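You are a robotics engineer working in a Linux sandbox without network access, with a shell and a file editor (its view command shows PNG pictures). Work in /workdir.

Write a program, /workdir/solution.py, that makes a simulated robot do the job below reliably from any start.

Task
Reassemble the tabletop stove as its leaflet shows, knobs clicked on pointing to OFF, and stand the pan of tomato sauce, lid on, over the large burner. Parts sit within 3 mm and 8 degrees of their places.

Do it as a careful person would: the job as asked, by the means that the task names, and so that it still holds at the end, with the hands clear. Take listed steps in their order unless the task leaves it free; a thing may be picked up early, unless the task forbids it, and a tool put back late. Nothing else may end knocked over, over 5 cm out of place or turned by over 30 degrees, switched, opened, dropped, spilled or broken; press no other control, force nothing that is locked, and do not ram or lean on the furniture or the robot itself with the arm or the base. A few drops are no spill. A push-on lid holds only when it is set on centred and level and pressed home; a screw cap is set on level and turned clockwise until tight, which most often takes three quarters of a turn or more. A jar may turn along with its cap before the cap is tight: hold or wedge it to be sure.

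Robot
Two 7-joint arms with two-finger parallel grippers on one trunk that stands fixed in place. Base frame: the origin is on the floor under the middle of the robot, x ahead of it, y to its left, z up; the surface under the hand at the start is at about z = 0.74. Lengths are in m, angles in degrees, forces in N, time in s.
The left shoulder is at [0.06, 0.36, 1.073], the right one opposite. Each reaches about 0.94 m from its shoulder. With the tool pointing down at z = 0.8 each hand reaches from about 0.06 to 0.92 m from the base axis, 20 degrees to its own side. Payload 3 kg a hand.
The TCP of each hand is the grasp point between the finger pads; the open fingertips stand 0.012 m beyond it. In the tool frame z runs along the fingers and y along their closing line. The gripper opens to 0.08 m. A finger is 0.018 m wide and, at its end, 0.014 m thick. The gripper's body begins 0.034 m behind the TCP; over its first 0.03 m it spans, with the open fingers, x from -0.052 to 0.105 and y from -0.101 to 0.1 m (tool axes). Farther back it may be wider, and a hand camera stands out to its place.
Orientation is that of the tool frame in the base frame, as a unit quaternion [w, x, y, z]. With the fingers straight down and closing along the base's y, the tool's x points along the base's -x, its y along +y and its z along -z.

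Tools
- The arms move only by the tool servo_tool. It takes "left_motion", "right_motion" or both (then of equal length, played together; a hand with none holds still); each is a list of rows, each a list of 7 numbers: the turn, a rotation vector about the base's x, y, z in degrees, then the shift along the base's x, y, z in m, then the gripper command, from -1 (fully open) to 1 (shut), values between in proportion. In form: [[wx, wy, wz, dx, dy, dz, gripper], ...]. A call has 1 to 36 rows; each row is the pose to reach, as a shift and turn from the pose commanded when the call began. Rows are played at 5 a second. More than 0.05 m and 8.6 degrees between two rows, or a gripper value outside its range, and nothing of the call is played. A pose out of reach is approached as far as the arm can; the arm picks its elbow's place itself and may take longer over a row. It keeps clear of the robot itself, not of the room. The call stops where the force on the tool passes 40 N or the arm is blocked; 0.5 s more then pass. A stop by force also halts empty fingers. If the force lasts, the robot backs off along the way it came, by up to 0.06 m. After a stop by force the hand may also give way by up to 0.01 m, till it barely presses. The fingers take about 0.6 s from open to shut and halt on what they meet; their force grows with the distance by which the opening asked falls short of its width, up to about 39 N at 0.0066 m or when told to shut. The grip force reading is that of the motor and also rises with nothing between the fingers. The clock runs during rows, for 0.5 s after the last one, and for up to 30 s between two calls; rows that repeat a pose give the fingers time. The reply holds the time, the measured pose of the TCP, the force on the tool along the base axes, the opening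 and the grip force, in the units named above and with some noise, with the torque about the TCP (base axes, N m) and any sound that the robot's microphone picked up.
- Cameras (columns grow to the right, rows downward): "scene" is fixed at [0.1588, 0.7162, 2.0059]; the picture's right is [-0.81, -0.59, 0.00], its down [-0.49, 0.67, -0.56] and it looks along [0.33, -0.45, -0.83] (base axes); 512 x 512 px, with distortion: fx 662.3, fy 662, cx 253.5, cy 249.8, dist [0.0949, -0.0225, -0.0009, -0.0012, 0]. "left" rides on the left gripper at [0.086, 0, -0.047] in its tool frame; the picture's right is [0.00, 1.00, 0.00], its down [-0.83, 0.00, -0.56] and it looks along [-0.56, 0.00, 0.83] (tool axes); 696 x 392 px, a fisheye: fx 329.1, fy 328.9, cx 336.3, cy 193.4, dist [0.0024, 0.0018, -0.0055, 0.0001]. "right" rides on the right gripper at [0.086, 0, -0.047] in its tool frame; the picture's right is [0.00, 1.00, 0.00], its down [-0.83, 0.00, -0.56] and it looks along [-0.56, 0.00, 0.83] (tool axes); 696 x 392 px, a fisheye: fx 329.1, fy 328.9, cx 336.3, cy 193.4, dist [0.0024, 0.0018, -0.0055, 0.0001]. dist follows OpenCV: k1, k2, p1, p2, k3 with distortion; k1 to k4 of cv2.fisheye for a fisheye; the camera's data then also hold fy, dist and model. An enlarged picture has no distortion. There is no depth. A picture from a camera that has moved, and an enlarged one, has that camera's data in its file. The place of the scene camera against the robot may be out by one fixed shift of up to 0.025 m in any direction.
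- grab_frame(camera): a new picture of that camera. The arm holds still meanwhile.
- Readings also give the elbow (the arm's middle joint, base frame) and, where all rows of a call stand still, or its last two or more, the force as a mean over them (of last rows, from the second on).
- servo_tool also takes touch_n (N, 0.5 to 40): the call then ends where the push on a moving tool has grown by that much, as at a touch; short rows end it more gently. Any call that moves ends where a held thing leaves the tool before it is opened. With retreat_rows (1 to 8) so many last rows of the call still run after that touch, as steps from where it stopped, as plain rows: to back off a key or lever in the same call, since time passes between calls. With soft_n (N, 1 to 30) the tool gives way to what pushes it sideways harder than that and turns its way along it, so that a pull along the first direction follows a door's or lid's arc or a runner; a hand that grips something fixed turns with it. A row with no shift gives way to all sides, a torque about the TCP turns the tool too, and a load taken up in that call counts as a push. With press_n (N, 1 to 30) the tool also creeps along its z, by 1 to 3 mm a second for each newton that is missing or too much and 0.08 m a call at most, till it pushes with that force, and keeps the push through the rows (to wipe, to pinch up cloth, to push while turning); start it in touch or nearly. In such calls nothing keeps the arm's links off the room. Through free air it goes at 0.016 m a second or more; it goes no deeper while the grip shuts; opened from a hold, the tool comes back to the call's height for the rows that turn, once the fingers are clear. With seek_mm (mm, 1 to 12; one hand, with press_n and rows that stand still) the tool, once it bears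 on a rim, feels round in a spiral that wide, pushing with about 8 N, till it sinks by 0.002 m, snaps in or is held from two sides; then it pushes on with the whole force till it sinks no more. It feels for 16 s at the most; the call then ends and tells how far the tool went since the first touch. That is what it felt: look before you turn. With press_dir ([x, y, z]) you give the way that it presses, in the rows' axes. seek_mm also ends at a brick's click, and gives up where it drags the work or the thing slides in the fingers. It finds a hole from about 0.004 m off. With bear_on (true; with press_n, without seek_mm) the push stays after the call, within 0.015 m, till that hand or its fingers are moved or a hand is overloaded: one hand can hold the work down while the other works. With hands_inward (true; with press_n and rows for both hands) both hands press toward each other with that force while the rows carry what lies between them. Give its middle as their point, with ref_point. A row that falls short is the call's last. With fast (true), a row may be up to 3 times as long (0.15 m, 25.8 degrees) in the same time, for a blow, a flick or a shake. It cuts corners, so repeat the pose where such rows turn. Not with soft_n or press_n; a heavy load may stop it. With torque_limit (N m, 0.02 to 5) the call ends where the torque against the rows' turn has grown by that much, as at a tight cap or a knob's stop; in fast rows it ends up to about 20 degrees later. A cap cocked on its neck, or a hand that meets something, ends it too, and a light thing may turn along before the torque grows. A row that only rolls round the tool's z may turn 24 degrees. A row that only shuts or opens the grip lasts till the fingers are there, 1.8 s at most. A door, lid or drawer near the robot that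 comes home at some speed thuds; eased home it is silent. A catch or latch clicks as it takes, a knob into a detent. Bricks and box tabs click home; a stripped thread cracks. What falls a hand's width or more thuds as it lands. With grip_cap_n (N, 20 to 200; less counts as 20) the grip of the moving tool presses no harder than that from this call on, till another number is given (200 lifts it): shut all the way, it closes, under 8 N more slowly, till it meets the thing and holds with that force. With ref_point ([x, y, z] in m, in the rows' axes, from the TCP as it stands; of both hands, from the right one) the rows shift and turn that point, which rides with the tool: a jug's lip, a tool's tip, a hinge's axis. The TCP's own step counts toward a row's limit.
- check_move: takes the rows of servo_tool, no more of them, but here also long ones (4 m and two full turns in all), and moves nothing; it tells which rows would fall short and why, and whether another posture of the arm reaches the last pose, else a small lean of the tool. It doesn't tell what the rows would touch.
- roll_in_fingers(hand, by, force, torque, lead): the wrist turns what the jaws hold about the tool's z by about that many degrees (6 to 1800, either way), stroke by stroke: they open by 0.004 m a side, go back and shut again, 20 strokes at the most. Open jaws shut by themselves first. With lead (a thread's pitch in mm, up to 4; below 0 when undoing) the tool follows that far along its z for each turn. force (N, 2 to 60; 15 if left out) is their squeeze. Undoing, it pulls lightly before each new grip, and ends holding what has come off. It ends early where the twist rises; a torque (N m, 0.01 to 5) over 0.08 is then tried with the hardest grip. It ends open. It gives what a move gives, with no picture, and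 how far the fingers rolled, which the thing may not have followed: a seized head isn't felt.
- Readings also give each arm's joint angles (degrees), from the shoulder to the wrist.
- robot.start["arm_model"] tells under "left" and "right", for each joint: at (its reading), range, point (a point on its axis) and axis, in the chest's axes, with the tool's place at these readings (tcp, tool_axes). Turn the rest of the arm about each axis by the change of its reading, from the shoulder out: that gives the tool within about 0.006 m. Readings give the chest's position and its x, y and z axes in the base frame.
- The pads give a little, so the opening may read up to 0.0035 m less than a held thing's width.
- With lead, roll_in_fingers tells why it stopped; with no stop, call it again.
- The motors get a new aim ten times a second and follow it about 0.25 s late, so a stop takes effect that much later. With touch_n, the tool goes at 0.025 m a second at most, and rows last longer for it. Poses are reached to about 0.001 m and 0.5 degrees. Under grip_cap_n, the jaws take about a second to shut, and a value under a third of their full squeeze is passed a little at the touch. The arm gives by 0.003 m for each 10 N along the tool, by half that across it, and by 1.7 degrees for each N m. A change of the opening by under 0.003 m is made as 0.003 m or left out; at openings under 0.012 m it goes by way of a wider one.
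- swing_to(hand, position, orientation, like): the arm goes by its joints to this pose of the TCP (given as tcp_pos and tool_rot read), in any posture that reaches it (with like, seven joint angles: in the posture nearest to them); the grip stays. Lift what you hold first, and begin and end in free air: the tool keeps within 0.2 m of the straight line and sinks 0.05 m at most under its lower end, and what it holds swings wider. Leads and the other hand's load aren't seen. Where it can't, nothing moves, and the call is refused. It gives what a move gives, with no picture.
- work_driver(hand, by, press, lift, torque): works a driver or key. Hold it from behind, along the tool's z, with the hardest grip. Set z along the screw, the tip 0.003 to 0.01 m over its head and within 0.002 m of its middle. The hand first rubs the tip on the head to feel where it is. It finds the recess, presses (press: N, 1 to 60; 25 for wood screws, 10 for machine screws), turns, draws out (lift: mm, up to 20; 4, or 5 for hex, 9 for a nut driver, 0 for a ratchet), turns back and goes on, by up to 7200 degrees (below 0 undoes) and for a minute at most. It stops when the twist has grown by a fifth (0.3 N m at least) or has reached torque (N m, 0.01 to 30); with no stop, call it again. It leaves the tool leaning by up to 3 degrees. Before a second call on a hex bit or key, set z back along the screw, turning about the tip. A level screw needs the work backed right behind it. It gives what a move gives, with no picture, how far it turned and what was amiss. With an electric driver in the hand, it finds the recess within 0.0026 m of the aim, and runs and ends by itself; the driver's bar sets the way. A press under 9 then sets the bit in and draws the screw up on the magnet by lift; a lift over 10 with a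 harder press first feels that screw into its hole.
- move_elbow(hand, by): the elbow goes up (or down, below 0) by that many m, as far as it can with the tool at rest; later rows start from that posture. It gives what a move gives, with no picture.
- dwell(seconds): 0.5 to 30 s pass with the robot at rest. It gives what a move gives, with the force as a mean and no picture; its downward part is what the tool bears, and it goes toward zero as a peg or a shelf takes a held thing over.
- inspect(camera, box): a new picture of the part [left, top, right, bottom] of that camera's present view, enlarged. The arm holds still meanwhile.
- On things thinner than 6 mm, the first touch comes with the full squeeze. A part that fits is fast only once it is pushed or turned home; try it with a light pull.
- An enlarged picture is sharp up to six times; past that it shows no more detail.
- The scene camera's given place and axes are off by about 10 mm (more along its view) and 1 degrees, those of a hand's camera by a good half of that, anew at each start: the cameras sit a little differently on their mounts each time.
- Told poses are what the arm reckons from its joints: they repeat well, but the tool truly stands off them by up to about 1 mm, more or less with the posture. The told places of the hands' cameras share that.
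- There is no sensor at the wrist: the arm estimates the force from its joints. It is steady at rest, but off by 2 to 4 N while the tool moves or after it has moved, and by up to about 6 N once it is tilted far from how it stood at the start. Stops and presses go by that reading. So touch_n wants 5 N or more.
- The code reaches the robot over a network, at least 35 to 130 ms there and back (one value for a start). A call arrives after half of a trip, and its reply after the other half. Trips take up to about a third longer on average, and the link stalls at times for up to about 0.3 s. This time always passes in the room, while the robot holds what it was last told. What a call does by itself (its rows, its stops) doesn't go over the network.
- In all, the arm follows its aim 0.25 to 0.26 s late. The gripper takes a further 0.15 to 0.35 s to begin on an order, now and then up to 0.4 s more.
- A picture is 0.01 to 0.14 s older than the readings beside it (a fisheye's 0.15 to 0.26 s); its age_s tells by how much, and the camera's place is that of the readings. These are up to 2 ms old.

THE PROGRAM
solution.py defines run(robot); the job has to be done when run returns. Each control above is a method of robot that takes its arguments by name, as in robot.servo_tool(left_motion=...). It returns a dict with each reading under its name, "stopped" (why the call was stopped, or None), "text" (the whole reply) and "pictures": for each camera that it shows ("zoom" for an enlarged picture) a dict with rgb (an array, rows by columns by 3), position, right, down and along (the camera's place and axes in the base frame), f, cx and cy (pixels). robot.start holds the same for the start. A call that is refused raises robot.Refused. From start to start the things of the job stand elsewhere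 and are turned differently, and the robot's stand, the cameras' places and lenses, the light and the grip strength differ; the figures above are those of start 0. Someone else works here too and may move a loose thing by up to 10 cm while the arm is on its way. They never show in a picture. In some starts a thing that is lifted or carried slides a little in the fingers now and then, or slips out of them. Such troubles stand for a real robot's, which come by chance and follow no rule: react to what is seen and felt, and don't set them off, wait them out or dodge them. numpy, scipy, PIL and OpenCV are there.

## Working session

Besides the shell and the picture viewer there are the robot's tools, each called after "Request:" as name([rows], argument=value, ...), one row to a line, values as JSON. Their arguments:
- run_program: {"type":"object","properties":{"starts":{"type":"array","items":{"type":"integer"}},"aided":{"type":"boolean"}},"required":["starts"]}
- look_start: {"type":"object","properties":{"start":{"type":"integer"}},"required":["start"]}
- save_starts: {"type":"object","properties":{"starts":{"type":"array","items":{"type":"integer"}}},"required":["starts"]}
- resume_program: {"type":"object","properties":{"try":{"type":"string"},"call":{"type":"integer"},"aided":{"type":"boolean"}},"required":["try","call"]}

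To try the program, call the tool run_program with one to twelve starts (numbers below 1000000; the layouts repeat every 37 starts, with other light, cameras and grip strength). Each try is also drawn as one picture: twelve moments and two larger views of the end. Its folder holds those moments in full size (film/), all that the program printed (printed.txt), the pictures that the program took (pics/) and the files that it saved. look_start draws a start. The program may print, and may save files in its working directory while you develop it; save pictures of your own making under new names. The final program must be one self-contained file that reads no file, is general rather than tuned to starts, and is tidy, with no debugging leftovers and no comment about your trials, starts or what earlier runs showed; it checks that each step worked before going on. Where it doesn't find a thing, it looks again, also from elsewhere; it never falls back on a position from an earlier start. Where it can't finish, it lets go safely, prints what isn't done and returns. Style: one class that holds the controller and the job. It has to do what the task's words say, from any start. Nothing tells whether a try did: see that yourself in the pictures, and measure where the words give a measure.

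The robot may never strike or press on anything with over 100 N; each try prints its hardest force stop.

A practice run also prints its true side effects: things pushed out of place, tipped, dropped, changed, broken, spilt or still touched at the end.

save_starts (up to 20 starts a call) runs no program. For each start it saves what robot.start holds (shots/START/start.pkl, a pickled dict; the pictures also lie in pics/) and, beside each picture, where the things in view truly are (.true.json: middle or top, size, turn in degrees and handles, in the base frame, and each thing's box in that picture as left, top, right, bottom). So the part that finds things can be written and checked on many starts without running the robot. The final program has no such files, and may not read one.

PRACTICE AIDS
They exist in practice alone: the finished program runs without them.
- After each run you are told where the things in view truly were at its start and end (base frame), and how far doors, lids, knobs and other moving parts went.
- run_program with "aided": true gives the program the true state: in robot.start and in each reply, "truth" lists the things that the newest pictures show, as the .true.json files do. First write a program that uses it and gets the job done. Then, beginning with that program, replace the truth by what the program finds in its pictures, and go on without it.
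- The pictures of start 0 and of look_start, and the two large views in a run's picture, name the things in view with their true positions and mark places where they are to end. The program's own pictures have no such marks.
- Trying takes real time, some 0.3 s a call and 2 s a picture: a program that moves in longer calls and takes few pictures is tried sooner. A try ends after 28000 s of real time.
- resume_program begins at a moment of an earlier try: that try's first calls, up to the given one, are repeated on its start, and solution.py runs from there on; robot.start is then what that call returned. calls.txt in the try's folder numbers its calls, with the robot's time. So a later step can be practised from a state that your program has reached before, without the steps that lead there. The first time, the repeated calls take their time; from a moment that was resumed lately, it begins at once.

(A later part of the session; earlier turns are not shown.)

```bash
cd /workdir; cat src/a_geometry.py src/b_vision.py
```

```text
"""Reassemble the tabletop stove as its leaflet shows and stand the lidded pan over the large burner.

Every part is found and measured with the hand cameras, by fitting the outline of its shape to
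the pictures. Poses are 4 x 4 matrices in the base frame; lengths are in m, angles in degrees.
A hand's frame sits at its TCP, with z toward the wrist, y along the closing line and the camera
on its -x side. A stance is a pose as (x, y, z, yaw, pitch, roll).
"""
from contextlib import suppress
from itertools import pairwise, product
from types import SimpleNamespace as Record

import cv2
import numpy as np
from numpy.linalg import inv, norm
from scipy.optimize import least_squares, linear_sum_assignment
from scipy.spatial.transform import Rotation

MM = 0.001
TABLE = 0.74
HANDS = ("left", "right")
UP = np.array([0.0, 0.0, 1.0])


# ---------------------------------------------------------------- poses

def frame(x=0.0, y=0.0, z=0.0, yaw=0.0, pitch=0.0, roll=0.0):
    """The pose, or array of poses, turned by yaw about z, then by roll about its own x and by pitch about its own y."""
    x, y, z, *angles = np.broadcast_arrays(x, y, z, yaw, pitch, roll)
    (c, cp, cr), (s, sp, sr), zero = np.cos(np.radians(angles)), np.sin(np.radians(angles)), np.zeros(x.shape)
    rows = [c * cp - s * sr * sp, -s * cr, c * sp + s * sr * cp, x,
            s * cp + c * sr * sp, c * cr, s * sp - c * sr * cp, y,
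            -cr * sp, sr, cr * cp, z, zero, zero, zero, zero + 1]
    return np.stack(rows, -1).reshape(x.shape + (4, 4))


def stance_of(pose):
    yaw = np.arctan2(-pose[..., 0, 1], pose[..., 1, 1])
    pitch = np.arctan2(-pose[..., 2, 0], pose[..., 2, 2])
    roll = np.arcsin(np.clip(pose[..., 2, 1], -1, 1))
    return np.concatenate([pose[..., :3, 3], np.degrees(np.stack([yaw, pitch, roll], -1))], -1)


def frame_of(stance):
    return frame(*np.moveaxis(stance, -1, 0))


def raised(pose, height, up=UP):
    return frame(*height * up) @ pose


def way_out(hand_pose):
    """The steepest direction in which open fingers can leave a part."""
    closing = hand_pose[:3, 1]
    return unit(UP - closing[2] * closing)


def twisted(twist):
    """The pose given by a shift and a rotation vector (radians)."""
    pose = frame(*twist[:3])
    pose[:3, :3] = Rotation.from_rotvec(twist[3:]).as_matrix()
    return pose


def twist_of(pose):
    return np.r_[pose[:3, 3], Rotation.from_matrix(pose[:3, :3]).as_rotvec()]


def apply(pose, points):
    """The points as placed by a pose, or by each of an array of poses."""
    shift = pose[:3, 3] if pose.ndim == 2 else pose[..., None, :3, 3]
    return points @ np.swapaxes(pose[..., :3, :3], -1, -2) + shift


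def unit(vectors):
    return vectors / (norm(vectors, axis=-1, keepdims=True) + 1e-12)


def wrap(angle, period=360):
    return (angle + period / 2) % period - period / 2


def ramp(values, low, high):
    return np.clip((values - low) / (high - low), 0, 1)


def tilt_of(pose):
    return np.degrees(np.arccos(np.clip(pose[..., 2, 2], -1, 1)))


# ---------------------------------------------------------------- shapes (their measures in mm)

def ring(radius, z, bore=0.0, top=None, at=(0, 0), marked=False):
    """An upright cylinder, cone or tube. The edges of a marked solid show inside the outline too."""
    return Record(radius=radius * MM, top=(top or radius) * MM, bore=bore * MM, z=np.multiply(z, MM),
                  pose=frame(at[0] * MM, at[1] * MM), marked=marked)


def bar(x, y, z, turn=0.0, marked=False):
    return Record(radius=None, x=np.multiply(x, MM), y=np.multiply(y, MM), z=np.multiply(z, MM),
                  pose=frame(yaw=turn), marked=marked)


def both_sides(x, y, z, **options):
    return [bar(x, y, z, **options), bar(x, (-y[1], -y[0]), z, **options)]


def placed(solids, pose):
    return [Record(**{**vars(solid), "pose": pose @ solid.pose}) for solid in solids]


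def crown_shape(r):
    return [ring(r, (0, 14), bore=7.7, marked=True), ring(r - 6.9, (14, 18.6), bore=7.7, top=r - 7.8, marked=True),
            *both_sides((-r - 8.7, 1 - r), (3.3, 6.1), (0, 5.3), marked=True)]


def burner_shape(r, y):
    return [ring(52.4, (1.6, 1.6), at=(BURNER_X, y), marked=True),
            ring(r - 2.05, (4.1, 15.1), bore=7.4, at=(BURNER_X, y), marked=True),
            ring(2.25, (3.7, 27.5), at=(BURNER_X - r - 5.5, y), marked=True)]


def spindle_shape(y):
    return [ring(7, (1.6, 1.6), at=(SPINDLE_X, y), marked=True), ring(2.92, (1.6, 13), at=(SPINDLE_X, y), marked=True),
            ring(3.85, (0, 0), at=(-74.1, y + 23.9), marked=True), ring(1.7, (0, 0), at=(-95.85, y + 13.5), marked=True)]


def hand_shape(gap):
    half = gap / MM / 2
    return [*both_sides((-9, 9), (half, half + 14), (-12, 0)), *both_sides((-10, 10), (half, half + 19), (0, 14)),
            *both_sides((-11, 11), (half, half + 27), (14, 34)),
            bar((-22, 22), (-102, 102), (34, 70)), bar((-30, 30), (-102, 102), (70, 110)),
            bar((30, 53), (-20, 20), (46, 88)), ring(21, (47, 92), at=(-97, 0)), ring(48, (110, 250))]


# The stove's frame lies in the middle of its top, with x toward its rear.
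STOVE_HEIGHT = 50 * MM
BURNER_X, SPINDLE_X = 28, -74
SIZES = {"large": (30, 145), "medium": (25, 0), "small": (20, -145)}  # radius of the crown, y of the burner
BURNERS = {size: burner_shape(r, y) for size, (r, y) in SIZES.items()}
SPINDLES = {size: spindle_shape(y) for size, (r, y) in SIZES.items()}
FITTINGS = [solid for size in SIZES for solid in BURNERS[size] + SPINDLES[size]]
STOVE = [bar((-105, 105), (-220, 220), (-50, 0))] + FITTINGS

# A part's frame lies in the middle of its underside.
SHAPES = {
    "stove": STOVE,
    "tube": [ring(6.95, (0.1, 29.2), bore=4.4, marked=True)],
    **{f"{size} crown": crown_shape(r) for size, (r, _) in SIZES.items()},
    **{f"{size} cap": [ring(r - 0.17, (0, 8.5))] for size, (r, _) in SIZES.items()},
    "knob": [ring(15.9, (0, 12.15)), bar((-14.25, 14.25), (-5.5, 5.5), (12.15, 23.5)),
             bar((0, 13.1), (-1.6, 1.6), (25, 25), marked=True)],
    "stand": [ring(60.35, (0, 6.9), bore=53.7)] + [
        bar(x, (-2.8, 2.8), z, turn) for turn in (45, 135, 225, 315)
        for x, z in (((54.6, 61), (6.9, 47)), ((18.4, 57.4), (44.4, 51)))],
    "pan": [ring(70.95, (21.4, 44.5), bore=66.7, marked=True), ring(68, (0, 21.4), top=70.95),
            bar((71, 91.5), (-8, 8), (35, 36.5)), bar((91.5, 178.7), (-9, 9), (28, 41))],
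    "lid": [ring(71.55, (4.2, 8.1), bore=62.2), ring(13.75, (25.2, 36.8))],
}


def upended(solid, pose):
    """The other pose in which a plain cylinder fills the same room."""
    return pose @ frame(z=solid.z.sum(), pitch=180)


def edges(solids, eye=None, spacing=2 * MM):
    """Points along the edges of the solids, their tangents, and whether they are marked."""
    points, tangents, marked = [], [], []
    for solid in solids:
        lines, circles = [], []
        if solid.radius:
            circles = [(solid.radius, solid.z[0]), (solid.top, solid.z[1])]
            circles += [(solid.bore, z) for z in solid.z if solid.bore]
            if eye is not None:
                x, y, _ = apply(inv(solid.pose), eye)
                spread = np.arccos(min(1, solid.radius / np.hypot(x, y)))
                for angle in np.arctan2(y, x) + np.array([-spread, spread]):
                    lines.append([(r * np.cos(angle), r * np.sin(angle), z) for r, z in circles[:2]])
        else:
            lines += [[(x, y, z) for x in solid.x] for y in solid.y for z in solid.z]
            lines += [[(x, y, z) for y in solid.y] for x in solid.x for z in solid.z]
            lines += [[(x, y, z) for z in solid.z] for x in solid.x for y in solid.y]
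        own = []
        for r, z in dict.fromkeys(circles):
            angle = np.linspace(0, 2 * np.pi, int(np.clip(2 * np.pi * r / spacing, 20, 96)), endpoint=False)
            c, s = np.cos(angle), np.sin(angle)
            own.append(np.c_[r * c, r * s, z + 0 * c, -s, c, 0 * c])
        for start, end in np.array(lines):
            count = min(int(norm(end - start) / spacing + 0.5), 24)
            steps = (np.arange(count)[:, None] + 0.5) / max(count, 1)
            own.append(np.c_[start + steps * (end - start), np.tile(unit(end - start), (count, 1))])
        own = np.vstack(own)
        points.append(apply(solid.pose, own[:, :3]))
        tangents.append(own[:, 3:] @ solid.pose[:3, :3].T)
        marked.append(np.full(len(own), solid.marked))
    return np.vstack(points), np.vstack(tangents), np.concatenate(marked)


def first_hit(solids, eye, points):
    """How far the rays from the eye through the points run before they meet a solid."""
    def slab(start, way, limits):
        return np.sort([(limits[0] - start) / way, (limits[1] - start) / way], 0)

    def disc(start, way, radius):
        a, b = (way[:, :2] ** 2).sum(1), way[:, :2] @ start[:2]
        square = b * b - a * (start[:2] @ start[:2] - radius ** 2)
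        root = np.sqrt(np.maximum(square, 0))
        return np.where(square > 0, [(-b - root) / a, (root - b) / a], [[np.inf], [-np.inf]])

    rays, nearest = unit(points - eye), np.full(len(points), np.inf)
    for solid in solids:
        start, way = (eye - solid.pose[:3, 3]) @ solid.pose[:3, :3], rays @ solid.pose[:3, :3] + 1e-12
        spans = [slab(start[2], way[:, 2], solid.z)]
        if solid.radius:
            spans.append(disc(start, way, min(solid.radius, solid.top)))
        else:
            spans += [slab(start[0], way[:, 0], solid.x), slab(start[1], way[:, 1], solid.y)]
        enter, leave = np.max(spans, 0)[0], np.min(spans, 0)[1]
        if solid.radius and solid.bore:
            into, out = disc(start, way, solid.bore)
            enter = np.where((into < enter) & (enter < out), out, enter)
        nearest = np.minimum(nearest, np.where((0 < enter) & (enter <= leave), enter, np.inf))
    return nearest


def skin(solids, spacing):
    """Points that cover the undersides and flanks of the solids."""
    points = []
    for solid in solids:
        limits = [(-solid.radius, solid.radius)] * 2 if solid.radius else [solid.x, solid.y]
        step = spacing * (1 + solid.z[0] / 0.04) if solid.z[0] > 0 else spacing
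        axes = [np.linspace(low, high, int((high - low) / step) + 2) for low, high in [*limits, solid.z]]
        grid = np.stack(np.meshgrid(*axes, indexing="ij"), -1)
        outer = np.ones(grid.shape[:3], bool)
        outer[1:-1, 1:-1, 1:] = False
        own = grid[outer]
        if solid.radius:
            own[:, :2] = unit(own[:, :2]) * abs(own[:, :2]).max(1, keepdims=True)
        points.append(apply(solid.pose, own))
    return np.vstack(points)


# ---------------------------------------------------------------- the arms

SHOULDERS = {"left": np.array([0.06, 0.36, 1.073]), "right": np.array([0.06, -0.36, 1.073])}
WRIST_TURN = {"left": (-209, 119), "right": (-119, 209)}  # of the hand's yaw against the forearm
UPPER_ARM, FOREARM, FOREARM_BEND = 0.3266, 0.3928, np.radians(12)
LEAST_SLACK = -0.3  # beyond this an arm does not get there


def posture(hand, poses):
    """How the arm takes these poses with its elbow up.

    Gives the hand's yaw counted the way the wrist turns, the places of wrist and elbow, and the
    slack: the least distance from a limit of the arm, in steps of 10 mm or 8 degrees.
    """
    shoulder, up, stance = SHOULDERS[hand], poses[..., :3, 2], stance_of(poses)
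    flange = poses[..., :3, 3] + 0.207 * up
    offset = unit((flange - shoulder) * [1, 1, 0])
    upright = tilt_of(poses) < 3
    for _ in range(6):
        wrist = flange - 0.088 * offset - shoulder
        reach, level = norm(wrist, axis=-1), unit(wrist * [1, 1, 0])
        bend = np.arccos(np.clip((reach ** 2 + FOREARM ** 2 - UPPER_ARM ** 2) / (2 * reach * FOREARM), -1, 1))
        slope = (np.arcsin(wrist[..., 2] / reach) - bend)[..., None]
        forearm = level * np.cos(slope - FOREARM_BEND) + np.sin(slope - FOREARM_BEND) * [0, 0, 1]
        along = (forearm * up).sum(-1)
        offset = np.where(upright[..., None], level, unit(forearm - along[..., None] * up))
    elbow = shoulder + wrist - FOREARM * (level * np.cos(slope) + np.sin(slope) * [0, 0, 1])
    low, high = WRIST_TURN[hand]
    middle = (low + high) / 2
    turn = -np.degrees(np.arctan2((offset * poses[..., :3, 1]).sum(-1), (offset * poses[..., :3, 0]).sum(-1)))
    turn = middle + wrap(turn - middle)
    heading = np.degrees(np.arctan2(level[..., 1], level[..., 0])) + turn
    kink = np.where(upright, 90, np.degrees(np.arccos(np.clip(-along, -1, 1))))
    outward = np.where((offset * level).sum(-1) > 0.2, np.inf, -1)
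    slack = np.min([(0.716 - reach) / 0.01, (reach - 0.235) / 0.01, (high - 4 - turn) / 8, (turn - low - 4) / 8,
                    (kink - 22) / 8, outward], 0)
    return Record(yaw=heading + wrap(stance[..., 3] - heading), wrist=shoulder + wrist, elbow=elbow, slack=slack)


def stance_for(hand, pose):
    stance = stance_of(pose)
    stance[..., 3] = posture(hand, pose).yaw
    return stance


# ---------------------------------------------------------------- seeing

MOUNT = frame(-0.086, 0, 0.047, 0, 55.8) @ np.array([[0, 0, 1, 0], [1, 0, 0, 0], [0, 1, 0, 0], [0, 0, 0, 1.0]])
RESTING = (5 * MM, 5 * MM, 1 * MM, 0.1, 0.1, 20)  # how far a pose may be off: x, y, z and the turns about them
SEATED = (3 * MM, 3 * MM, 1 * MM, 2, 2, 5)
ANYHOW = (5 * MM, 5 * MM, 5 * MM, 10, 10, 10)
IN_HAND = (1 * MM, 0.7 * MM, 1.5 * MM, 1.5, 4, 4)


def view_of(picture, hand_pose, mount, gap):
    """A hand camera's picture, as logarithms of brightness and colour, with what it takes to measure in it."""
    rgb = picture["rgb"].astype(np.float32)
    red, green, blue = np.moveaxis(np.log(rgb + 0.12 * rgb.mean() + 2), -1, 0)
    fisheye = picture.get("model") == "fisheye"
    return Record(image=np.dstack([(red + green + blue) / 3, 1.2 * (red - blue), 1.2 * (red - green)]), rgb=picture["rgb"],
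                  focal=np.array([picture["f"], picture.get("fy", picture["f"])]),
                  centre=np.array([picture["cx"], picture["cy"]]) - ((0.55, 0.8) if fisheye else 0.5),
                  lens=np.array(picture["dist"][:4]) if fisheye else None,
                  hand=hand_pose, camera=hand_pose @ mount, fingers=hand_shape(gap)[:6], blurred={})


def project(view, points):
    local = (points - view.camera[:3, 3]) @ view.camera[:3, :3]
    if view.lens is None:
        return local[..., :2] / np.maximum(local[..., 2:], 1e-3) * view.focal + view.centre
    off_axis = norm(local[..., :2], axis=-1, keepdims=True) + 1e-9
    angle = np.minimum(np.arctan2(off_axis, local[..., 2:]), 1.5)
    angle = angle * np.polyval([*view.lens[::-1], 1], angle ** 2)
    return local[..., :2] / off_axis * angle * view.focal + view.centre


def in_picture(view, pixels):
    height, width = view.image.shape[:2]
    inside = ((pixels > 3) & (pixels < (width - 4, height - 4))).all(-1)
    return inside if view.lens is None else inside & (norm(pixels - view.centre, axis=-1) < 0.47 * width)


def pixel_size(view, point):
    return norm(point - view.camera[:3, 3]) / view.focal[0]


def sample(view, points, blur=0.0):
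    """The picture's values at a two-way array of points, blurred over that many pixels."""
    level = int(round(2 * np.log2(max(blur, 0.7))))
    if level not in view.blurred:
        view.blurred[level] = cv2.GaussianBlur(view.image, (0, 0), 2 ** (level / 2))
    pixels = project(view, points).astype(np.float32)
    return cv2.remap(view.blurred[level], pixels[..., 0], pixels[..., 1], cv2.INTER_LINEAR,
                     borderMode=cv2.BORDER_REPLICATE)


def outline(view, solids, pose, others=()):
    """The points of a shape's edges that the view should show, and the direction across the edge at each."""
    camera = view.camera[:3, 3]
    eye = apply(inv(pose), camera)
    points, tangents, marked = edges(solids, eye)
    across = unit(np.cross(tangents, points - eye))
    beside = first_hit(solids, eye, np.vstack([points, points + 0.4 * MM * across, points - 0.4 * MM * across]))
    straight, left, right = beside.reshape(3, -1)
    keep = (straight > norm(points - eye, axis=1) - 0.4 * MM) & (marked | np.isinf(left) | np.isinf(right))
    points, across = apply(pose, points[keep]), across[keep] @ pose[:3, :3].T
    keep = in_picture(view, project(view, points))
    for other, other_pose in [(view.fingers, view.hand), *others]:
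        if keep.any():
            both = np.vstack([points[keep] + 0.8 * MM * across[keep], points[keep] - 0.8 * MM * across[keep]])
            hit = first_hit(other, apply(inv(other_pose), camera), apply(inv(other_pose), both))
            keep[keep] = (hit > norm(both - camera, axis=1) - 2 * MM).reshape(2, -1).all(0)
    return points[keep], across[keep]


def contrast(view, points, across, step):
    """From 0 to 1, how clear an edge the picture has at these points."""
    step = max(step, pixel_size(view, points.reshape(-1, 3).mean(0)))
    blur = 0.5 * step / pixel_size(view, points.reshape(-1, 3).mean(0))
    change = norm(sample(view, points + step * across, blur) - sample(view, points - step * across, blur), axis=-1)
    return change ** 2 / (change ** 2 + 0.25 ** 2)


def best_shift(views, solids, pose, reach, others=(), axes=np.eye(3)[:2]):
    """The pose, slid along two axes by up to reach to where its outline meets most edges."""
    steps = np.linspace(-reach, reach, 25)
    shifts = np.stack(np.meshgrid(steps, steps), -1).reshape(-1, 1, 2) @ axes
    score = -norm(shifts[:, 0], axis=1) / reach * 0.01
    for view in views:
        points, across = outline(view, solids, pose, others)
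        every = len(points) // 200 + 1
        if len(points):
            score += contrast(view, points[::every] + shifts, across[::every], reach / 12).mean(1)
    return frame(*shifts[score.argmax(), 0]) @ pose


def best_turn(views, solids, pose, turns, others=()):
    """The pose, turned by that of the angles at which its outline meets most edges."""
    def score(turn):
        total = 0
        for view in views:
            points, across = outline(view, solids, pose @ frame(yaw=turn), others)
            if len(points):
                total += (contrast(view, points[None], across, 0.8 * MM) - 0.3).sum()
        return total
    return pose @ frame(yaw=max(turns, key=score))


def edge_offsets(view, points, across, reach):
    """How far across from each point the picture's edge lies, and from 0 to 1 how clear it is."""
    pixel = pixel_size(view, points.mean(0))
    step = max(reach / 12, 0.7 * pixel)
    count = max(int(round(reach / step)), 4)
    offsets = np.arange(-count - 1, count + 2) * step
    profile = sample(view, points[:, None] + offsets[:, None] * across[:, None], 0.8 * step / pixel)
    slope = norm(profile[:, 2:] - profile[:, :-2], axis=-1)
    offsets, rows = offsets[1:-1], np.arange(len(points))
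    peaks = np.pad((slope[:, 1:-1] >= slope[:, :-2]) & (slope[:, 1:-1] > slope[:, 2:]), ((0, 0), (1, 1)))
    best = (peaks * np.sqrt(slope) * np.exp(-0.8 * (offsets / offsets[-1]) ** 2))[:, 1:-1].argmax(1) + 1
    before, peak, after = (slope[rows, best + i] for i in (-1, 0, 1))
    fine = np.clip(0.5 * (after - before) / np.maximum(2 * peak - before - after, 1e-6), -0.5, 0.5)
    return offsets[best] + fine * step, peaks[rows, best] * peak ** 2 / (peak ** 2 + 0.06 ** 2)


def fit(views, solids, pose, spread=RESTING, others=(), reaches=(2.5, 1.5, 1.0, 0.7, 0.5), pivot=None):
    """Settle a shape's outline onto the edges in the views.

    The spread tells how far the pose may be off, along and about the axes of the pivot (level ones
    at the shape if there is none). Gives the pose, the share of the outline that was found, the number
    of points looked for, and the information that the pictures hold about the pose.
    """
    pivot = frame(*pose[:3, 3]) if pivot is None else pivot
    prior = np.diag(np.r_[spread[:3], np.radians(spread[3:])] ** -2)
    shape_in_pivot, twist = inv(pivot) @ pose, np.zeros(6)
    for reach in np.multiply(reaches, MM):
        rows, offsets, clear, noise = [np.zeros((0, 6))], [[]], [[]], [[]]
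        moved = pivot @ twisted(twist)
        for view in views:
            points, across = outline(view, solids, moved @ shape_in_pivot, others)
            if len(points):
                offset, strength = edge_offsets(view, points, across, reach)
                way = across @ moved[:3, :3]
                rows.append(np.c_[way, np.cross(apply(inv(moved), points), way)])
                offsets.append(offset)
                clear.append(strength)
                noise.append(np.full(len(points), max(0.2 * reach, 0.6 * pixel_size(view, points.mean(0)))))
        rows, offsets, clear, noise = (np.concatenate(part) for part in (rows, offsets, clear, noise))
        change = np.zeros(6)
        for scale in (3, 2, 1, 1, 1):
            miss = (offsets - rows @ change) / noise
            weighted = rows.T * clear / (1 + (miss / scale) ** 2) / noise ** 2 / 8
            information = weighted @ rows
            change = np.linalg.solve(information + prior, weighted @ offsets - prior @ twist)
        twist += change
    found = (clear * np.exp(-(miss / 3) ** 2)).sum() / max(len(clear), 1)
    return Record(pose=pivot @ twisted(twist) @ shape_in_pivot, found=found, points=len(clear), information=information)


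def fit_held(view, solids, hold):
    """Fit a part between the fingers, where it may have slid down or swivelled since it was last seen."""
    best = fit([view], solids, view.hand @ hold, IN_HAND, pivot=view.hand)
    to_beat, axes = best.found + 0.08, np.array([UP, 0.25 * view.hand[:3, 0]])
    for swivel in range(-18, 19, 6):
        guess = best_shift([view], solids, raised(view.hand, -3 * MM) @ frame(pitch=swivel) @ hold, 6 * MM, axes=axes)
        other = fit([view], solids, guess, IN_HAND, pivot=view.hand)
        if other.found > to_beat and other.points > 0.8 * best.points:
            best, to_beat = other, other.found
    return best


def fit_stove(view, guess):
    """Fit the stove in the view of a camera whose place on its mount is not known well yet."""
    guesses = [best_shift([view], FITTINGS, frame(z=height * MM) @ guess, 0.03) for height in range(-18, 19, 6)]
    fits = [fit([view], FITTINGS, pose, (0.01, 0.01, 0.01, 1, 1, 3), reaches=(5, 4, 3, 2.5, 1.5, 1, 0.7, 0.5)) for pose in guesses]
    return max(fits, key=lambda one: one.found)


def calibrate(views, fits):
    """The correction to a camera's mount that makes all views agree on where the stove is, and that pose."""
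    play = np.diag(np.r_[[0.25 * MM] * 3, [np.radians(0.06)] * 3] ** 2)
    weights = [np.linalg.cholesky(inv(inv(one.information + np.eye(6)) + play)).T for one in fits]

    def misfit(x):
        correction, stove = twisted(x[:6]), fits[0].pose @ twisted(x[6:])
        seen = [view.camera @ correction @ inv(view.camera) @ one.pose for view, one in zip(views, fits)]
        errors = [weight @ twist_of(inv(stove) @ pose) for weight, pose in zip(weights, seen)]
        level = np.r_[(stove[2, 3] - TABLE - STOVE_HEIGHT) / MM, stove[2, :2] / 0.002]
        return np.concatenate([*errors, level, x[:6] / 0.02])

    result = least_squares(misfit, np.zeros(12), loss="soft_l1", f_scale=2.0, x_scale=1e-3)
    return twisted(result.x[:6]), fits[0].pose @ twisted(result.x[6:]), np.sqrt(np.mean(result.fun ** 2))
```

```bash
cd /workdir; cat src/c_room.py src/d_find.py
```

```text
# ---------------------------------------------------------------- keeping clear

CELL = 2 * MM
MAP_CORNER, MAP_SHAPE = np.array([0.3, -0.72]), (395, 730)
MARGINS = np.array([2, 4, 7, 11, 18]) * MM
COUNTER_Y, COUNTER_TOP, WALL_X = -0.675, 0.92, 1.07
LEAFLET_SLOPE, LEAFLET_HEIGHT, CLUTTER_HEIGHT = 2.15, 0.29, 0.025
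TURN_STRETCHES = ((0, 1), (0.15, 0.85), (0.3, 0.7), (0.1, 0.6), (0.4, 0.9))


def footprints(shapes):
    """A map of the heights that the shapes reach."""
    heights = np.zeros(MAP_SHAPE, np.float32)
    pieces = [apply(pose, edges([solid], spacing=6 * MM)[0] if solid.radius else skin([solid], 1.0))
              for solids, pose in shapes for solid in solids]
    for piece in sorted(pieces, key=lambda points: points[:, 2].max()):
        corners = np.round((piece[:, 1::-1] - MAP_CORNER[::-1]) / CELL * 16).astype(np.int32)
        cv2.fillConvexPoly(heights, cv2.convexHull(corners), float(piece[:, 2].max()), shift=4)
    return heights


def relief(shapes, clutter):
    """Maps of the height of all that stands on and by the table, one grown by each of the margins."""
    x, y = MAP_CORNER[:, None, None] + CELL * np.indices(MAP_SHAPE)
    heights = np.max([footprints(shapes), (TABLE + clutter) * (clutter > 0), COUNTER_TOP * (y < COUNTER_Y), 2 * (x > WALL_X)], 0)
    cells = np.arange(-9, 10) * CELL
    return [cv2.dilate(heights.astype(np.float32), np.uint8(np.hypot(cells[:, None], cells) <= margin + 1e-6)) + 0.7 * margin
            for margin in MARGINS]


def heights_under(heights, points):
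    cells = np.clip(np.round((points[..., :2] - MAP_CORNER) / CELL).astype(int), 0, np.subtract(MAP_SHAPE, 1))
    return heights[cells[..., 0], cells[..., 1]]


def clearance(maps, poses, points):
    """For each pose, the widest margin that all its points keep; 0 if they keep none."""
    kept, left = np.zeros(len(poses)), np.arange(len(poses))
    for margin, heights in zip(MARGINS, maps):
        placed = apply(poses[left], points)
        left = left[(placed[..., 2] > heights_under(heights, placed)).all(1)]
        kept[left] = margin
    return kept


def routes(hand, start, goal, maps, points):
    """Ways between two stances: up, over everything, down. Each leg is an array of stances.

    The ways bow toward the shoulder by different amounts, and turn the hand over different stretches.
    """
    along = np.linspace(0, 1, 41)[:, None]
    for (early, late), bow in product(TURN_STRETCHES, (0, 0.05, 0.1, 0.17, 0.25, 0.33)):
        over = start + (goal - start) * np.c_[along, along, along, ramp(along, early, late), along, along]
        over[:, :2] -= bow * np.sin(np.pi * along) * unit(over[:, :2] - SHOULDERS[hand][:2])
        placed = apply(frame_of(over), points)
        floor = np.maximum(heights_under(maps[-1], placed), TABLE + 0.015)
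        needed = over[:, 2] + (floor - placed[..., 2]).max(1)
        over[:, 2] = np.linspace(max(start[2], needed.max()), max(goal[2], needed.max()), len(over))
        legs = [np.linspace(start, over[0], 5), over, np.linspace(over[-1], goal, 5)]
        slack = posture(hand, frame_of(np.vstack(legs))).slack
        short = min(0.5, slack[0], slack[-1]) - slack.min()
        cost = 10 * max(short, 0) + bow + 2 * max(needed.max() - 0.93, 0) + 0.1 * (1 - late + early)
        yield Record(legs=legs, cost=cost, reachable=slack.min() > min(LEAST_SLACK, slack[0] - 0.1))


def best_route(*request):
    found = []
    for route in routes(*request):
        found.append(route)
        if len(found) % 6 == 0 and min(route.cost for route in found) < 0.5:
            break
    return min(found, key=lambda route: route.cost)


# ---------------------------------------------------------------- finding things

COLOURS = ("grey", "dark", "pale", "brass", "red")

# What gives each kind away from above: a ring of a colour, with its height and radii in mm, and the least score.
LOOKS = {"tube": ("brass", 14, 0, 6, 0.25), "knob": ("dark", 11, 0, 16, 0.25), "stand": ("dark", 4, 53, 61, 0.18),
         "pan": ("red", 21, 0, 62, 0.12), "lid": ("grey", 7, 62, 72, 0.35),
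         **{f"{size} crown": ("pale", 14, 8, r, 0.17) for size, (r, _) in SIZES.items()},
         **{f"{size} cap": ("dark", 8, 0, r, 0.35) for size, (r, _) in SIZES.items()}}
SYMMETRY = {"knob": 360, "stand": 90, "pan": 360, **{f"{size} crown": 360 for size in SIZES}}  # the others are round


def least_found(kind):
    """The share of its outline that a part shows at the least, where it truly is."""
    return 0.52 if "crown" in kind else 0.68 if kind == "knob" else 0.62


def colours(values, wood):
    """From 0 to 1, how much of each colour a picture's values have, against those of the bare table."""
    bright, warm, red = np.moveaxis(values - wood, -1, 0)
    grey, dim, red = ramp(-warm, 0.15, 0.4), ramp(-bright, 0.35, 0.65), ramp(red, 0.35, 0.6)
    return dict(zip(COLOURS, (grey, grey * dim, grey * (1 - dim), ramp(warm, 0.12, 0.4) * (1 - red), red)))


def top_view(view, height, corner, shape, cell, shapes=()):
    """The picture laid out on a level plane, x down its rows, and how well it shows each place there."""
    points = np.dstack([*(np.reshape(corner, (2, 1, 1)) + cell * np.indices(shape)), np.full(shape, height)])
    hidden = np.zeros(view.image.shape[:2], np.uint8)
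    for solids, pose, rim in [*((*shape, 7) for shape in shapes), (view.fingers, view.hand, 41)]:
        own = np.zeros_like(hidden)
        for solid in solids:
            cv2.fillConvexPoly(own, cv2.convexHull(project(view, apply(pose, edges([solid])[0])).astype(np.int32)), 1)
        hidden |= cv2.dilate(own, np.ones((rim, rim)))
    pixels = project(view, points).astype(np.float32)
    shown = in_picture(view, pixels) & (cv2.remap(hidden, pixels[..., 0], pixels[..., 1], cv2.INTER_NEAREST) == 0)
    steepness = unit(view.camera[:3, 3] - points)[..., 2]
    values = sample(view, points, 0.5 * cell / pixel_size(view, np.r_[view.camera[:2, 3], height]))
    return values, (shown * (steepness > 0.35) * steepness ** 4).astype(np.float32)


def spot_stove(view):
    """The likeliest pose of the stove in a view: a pale top with three dark burners on the wood."""
    cell, corner, height = 5 * MM, np.array([0.2, -0.65]), TABLE + STOVE_HEIGHT
    image, shown = top_view(view, height, corner, (160, 230), cell)
    image[shown == 0] = np.median(image[shown > 0], 0)
    grid = np.dstack([*(np.indices((111, 111)) - 55) * cell, np.zeros((111, 111))])
    best = Record(score=-1)
    for yaw in np.arange(-45, 46, 3):
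        x, y, _ = np.moveaxis(apply(frame(yaw=-yaw), grid), -1, 0) / MM
        beyond = np.maximum(abs(x) - 105, abs(y) - 220)
        burner = np.min([np.hypot(x - BURNER_X, y - at) for _, at in SIZES.values()], 0)
        patterns = [(1, beyond > 0, beyond < 35), (0, np.digitize(burner, (23, 52)), beyond < -5)]
        score = sum(cv2.matchTemplate(np.ascontiguousarray(image[..., channel]), pattern.astype(np.float32),
                                      cv2.TM_CCOEFF_NORMED, mask=mask.astype(np.float32)).clip(-1, 1)
                    for channel, pattern, mask in patterns)
        peak = np.unravel_index(np.nan_to_num(score, nan=-1).argmax(), score.shape)
        if score[peak] > best.score:
            best = Record(score=score[peak], pose=frame(*corner + cell * np.add(peak, 55), height, yaw))
    return best.pose


def table_colours(view, height, shapes):
    """Maps of the colours that a view shows at a height over the table, and of how well it shows them."""
    values, shown = top_view(view, TABLE + height, MAP_CORNER, MAP_SHAPE, CELL, shapes)
    seen = values[shown > 0]
    counts, bins = np.histogram(seen[:, 1], np.arange(0.5, 1.5, 0.05))
    wood = np.median(seen[abs(seen[:, 1] - bins[counts.argmax()]) < 0.15], 0)
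    return colours(values, wood), shown


def hints(views, kind, shapes, count, level=0.0):
    """The places on the table, or at a level over it, that look most like a kind of part, with their scores from 0 to 1."""
    colour, height, inner, outer, _ = LOOKS[kind]
    maps = [table_colours(view, level + height * MM, shapes) for view in views]
    shown = sum(weights for _, weights in maps)
    likeness = sum(found[colour] * weights for found, weights in maps) / (shown + 1e-6)
    around = max(outer + 10, 36)
    cells = np.arange(-around, around + 1, CELL / MM)
    radius = np.hypot(cells[:, None], cells)
    score, found = np.zeros(MAP_SHAPE, np.float32), []
    for weight, low, high in ((1, inner, outer), (-2, outer + 2, around), (-0.7, inner - 10, inner - 2)):
        kernel = ((low <= radius) & (radius <= high)).astype(np.float32)
        kernel /= max(kernel.sum(), 1)
        score += weight * cv2.filter2D(likeness, -1, kernel) / np.maximum(cv2.filter2D(np.sign(shown), -1, kernel), 0.6)
    for _ in range(count):
        peak = np.unravel_index(score.argmax(), score.shape)
        if score[peak] > 0.2:
            found.append((score[peak], MAP_CORNER + CELL * np.array(peak)))
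        cv2.circle(score, peak[::-1], int((outer + 6) * MM / CELL), 0, -1)
    return found


def clutter(views, shapes):
    """A map of the heights of whatever else is on the table.

    Small things are taken to be low; large ones, like a leaflet, to lean back from their near edge.
    """
    maps = [table_colours(view, 4 * MM, shapes) for view in views]
    foreign = np.array([np.where(shown > 0, found["grey"] + found["brass"] + found["red"], np.nan) for found, shown in maps])
    y = MAP_CORNER[1] + CELL * np.arange(MAP_SHAPE[1])
    taken = np.uint8((np.fmin.reduce(foreign) > 0.5) & (y > COUNTER_Y + 0.03))
    taken = cv2.morphologyEx(taken, cv2.MORPH_OPEN, np.ones((3, 3)))
    large = cv2.morphologyEx(cv2.morphologyEx(taken, cv2.MORPH_CLOSE, np.ones((7, 7))), cv2.MORPH_OPEN, np.ones((25, 50)))
    depth = np.cumsum(np.maximum.accumulate(large), axis=0) * CELL
    return np.maximum(taken * CLUTTER_HEIGHT, np.minimum(depth * LEAFLET_SLOPE, LEAFLET_HEIGHT))


def settle(views, kind, pose, others, reach=8 * MM):
    """Fit a part that stands within reach of a pose, however it is turned."""
    solids = SHAPES[kind]
    round_part = [solid for solid in solids if solid.radius]
    pose = best_shift(views, round_part, pose, reach, others)
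    if kind in SYMMETRY:
        pose = fit(views, round_part, pose, others=others, reaches=(2.5, 1.5)).pose
        pose = best_turn(views, solids, pose, np.arange(0, SYMMETRY[kind], 2 if kind == "pan" else 5), others)
    return fit(views, solids, pose, others=others)


def best_views(views, point, shapes, count=3):
    """The nearest of the views that show a point."""
    def shows(view):
        eye = view.camera[:3, 3]
        return in_picture(view, project(view, point)) and all(
            first_hit(solids, apply(inv(pose), eye), apply(inv(pose), point[None]))[0] > norm(point - eye)
            for solids, pose in [(view.fingers, view.hand), *shapes])
    return sorted(filter(shows, views), key=lambda view: norm(point - view.camera[:3, 3]))[:count]


def strange_edges(view, point, shapes):
    """A map of the edges in a view that the known shapes do not explain, each as a vector of twice its angle."""
    scale = MM / pixel_size(view, point)
    down, right = np.gradient(2 * scale * cv2.GaussianBlur(view.image, (0, 0), 0.6 * scale), axis=(0, 1))
    field = np.dstack([(right ** 2 - down ** 2).sum(-1), (2 * right * down).sum(-1)])
    field = (field / (norm(field, axis=-1, keepdims=True) + 0.2 ** 2)).astype(np.float32)
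    for solids, pose in shapes:
        for pixel in project(view, outline(view, solids, pose)[0]).astype(int):
            cv2.circle(field, pixel.tolist(), int(1.8 * scale + 1), 0, -1)
    return field


def edge_match(views, fields, solids, poses):
    """For each pose, how well the edges of a shape line up with those in the fields, all of them alike."""
    points, tangents, _ = edges(solids)
    body, chosen = solids[0], np.linspace(0, len(points) - 1, 64).astype(int)
    points, tangents = apply(poses, points[chosen]), tangents[chosen] @ np.swapaxes(poses[:, :3, :3], 1, 2)
    levels = np.linspace(*body.z, int(8 * np.ptp(body.z) / body.radius))
    axis, middles = poses[:, None, :3, 2], apply(poses, np.outer(levels, UP))
    tangents = np.hstack([tangents, axis.repeat(len(levels), 1)])
    score = np.zeros(len(poses))
    for view, field in zip(views, fields):
        flanks = middles + body.radius * (-1) ** np.arange(len(levels))[:, None] * unit(np.cross(axis, middles - view.camera[:3, 3]))
        starts = np.hstack([points, flanks]).astype(np.float32)
        pixels = project(view, starts).astype(np.float32)
        x, y = np.moveaxis(unit(project(view, starts + MM * tangents) - pixels), -1, 0)
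        seen = cv2.remap(field, pixels[..., 0], pixels[..., 1], cv2.INTER_NEAREST)
        score += np.sqrt((seen[..., 0] * (y * y - x * x) - seen[..., 1] * 2 * x * y).mean(1).clip(0))
    return score


def fit_anyhow(views, kind, poses, shapes):
    """Fit a part that lies near one of these poses; it counts as found as far as the worst view of it agrees."""
    solids = SHAPES[kind]
    body = [solid for solid in solids if solid.radius or kind == "knob"]

    def others(pose):
        return [shape for shape in shapes if shape[0] is STOVE or norm((shape[1] - pose)[:3, 3]) < 0.15]

    def agreement(solids, pose):
        singles = [fit([view], solids, pose, IN_HAND, others(pose), reaches=(0.7,)) for view in views]
        shares = [single.found for single in singles if single.points > 30]
        return (np.mean(shares) + min(shares)) / 2 if len(shares) > 1 else 0

    poses = [fit(views, body, pose, ANYHOW, others(pose)).pose for pose in poses]
    pose = max(poses, key=lambda pose: agreement(body, pose))
    if len(solids) == 1 and tilt_of(pose) > 90:
        pose = upended(*solids, pose)
    pose = best_turn(views, solids, pose, np.arange(0, SYMMETRY.get(kind, 1), 5), others(pose))
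    pose = fit(views, solids, pose, ANYHOW, others(pose)).pose
    return Record(pose=pose, found=agreement(solids, pose))


def locate(views, kind, point, shapes, seats, reach=0.13):
    """Fit a part that has come to rest, however it lies: round a point, on one of its seats, or where its colour shows."""
    solids, random = SHAPES[kind], np.random.default_rng(0)
    heights, points = np.maximum(footprints(shapes), TABLE), skin(solids, 0.015)
    steps, size = np.array([4, 3, 2.5, 2, 1.5, 1.2, 1, 0.8]) * MM, np.ptp(points, axis=0).max() / 2
    sharp = [strange_edges(view, point, shapes) for view in views]
    fields = [[cv2.GaussianBlur(field, (0, 0), 0.6 * step / pixel_size(view, point)) for view, field in zip(views, sharp)]
              for step in steps]

    def dropped(middle, reach, count, tilts):
        x, y = middle[:2, None] + random.uniform(-reach, reach, (2, count))
        bearing, turn = random.uniform(0, 360, (2, count))
        poses = frame(x, y, 0, bearing, random.uniform(*tilts, count)) @ frame(yaw=turn)
        placed = apply(poses, points)
        poses[:, 2, 3] = (heights_under(heights, placed) - placed[..., 2]).max(1)
        return poses[np.argsort(-edge_match(views, fields[0], solids, poses))[:40]]

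    def shaken(poses):
        for step, blurred in zip(steps, fields):
            shakes = random.normal(0, step, (6, len(poses), 30)) * np.r_[0, np.ones(29)]
            tries = poses[:, None] @ frame(*shakes[:3], *np.degrees(shakes[3:] / size))
            score = edge_match(views, blurred, solids, tries.reshape(-1, 4, 4)).reshape(-1, 30)
            poses = tries[np.arange(len(poses)), score.argmax(1)][np.argsort(-score.max(1))[:int(0.72 * len(poses)) + 1]]
        return poses[:8]

    ranges = ((0, 0), (0, 10), (5, 20), (15, 30), (25, 50), (40, 90), (90, 90), (90, 180))
    groups = [shaken(np.vstack([dropped(point, reach, 10000, tilts) for tilts in ranges]))]
    groups += [[seat, *shaken(dropped(seat[:3, 3], 0.02, 2000, (0, 25)))] for seat in seats]
    if size < 0.02:
        spots = [spot for level in (0, STOVE_HEIGHT) for _, spot in hints(views, kind, shapes, 3, level)
                 if norm(spot - point[:2]) < 0.22]
        groups += [shaken(dropped(spot, 0.025, 4000, tilts)) for spot in spots for tilts in ((0, 0), (90, 90))]
    return max((fit_anyhow(views, kind, poses, shapes) for poses in groups), key=lambda found: found.found)
```

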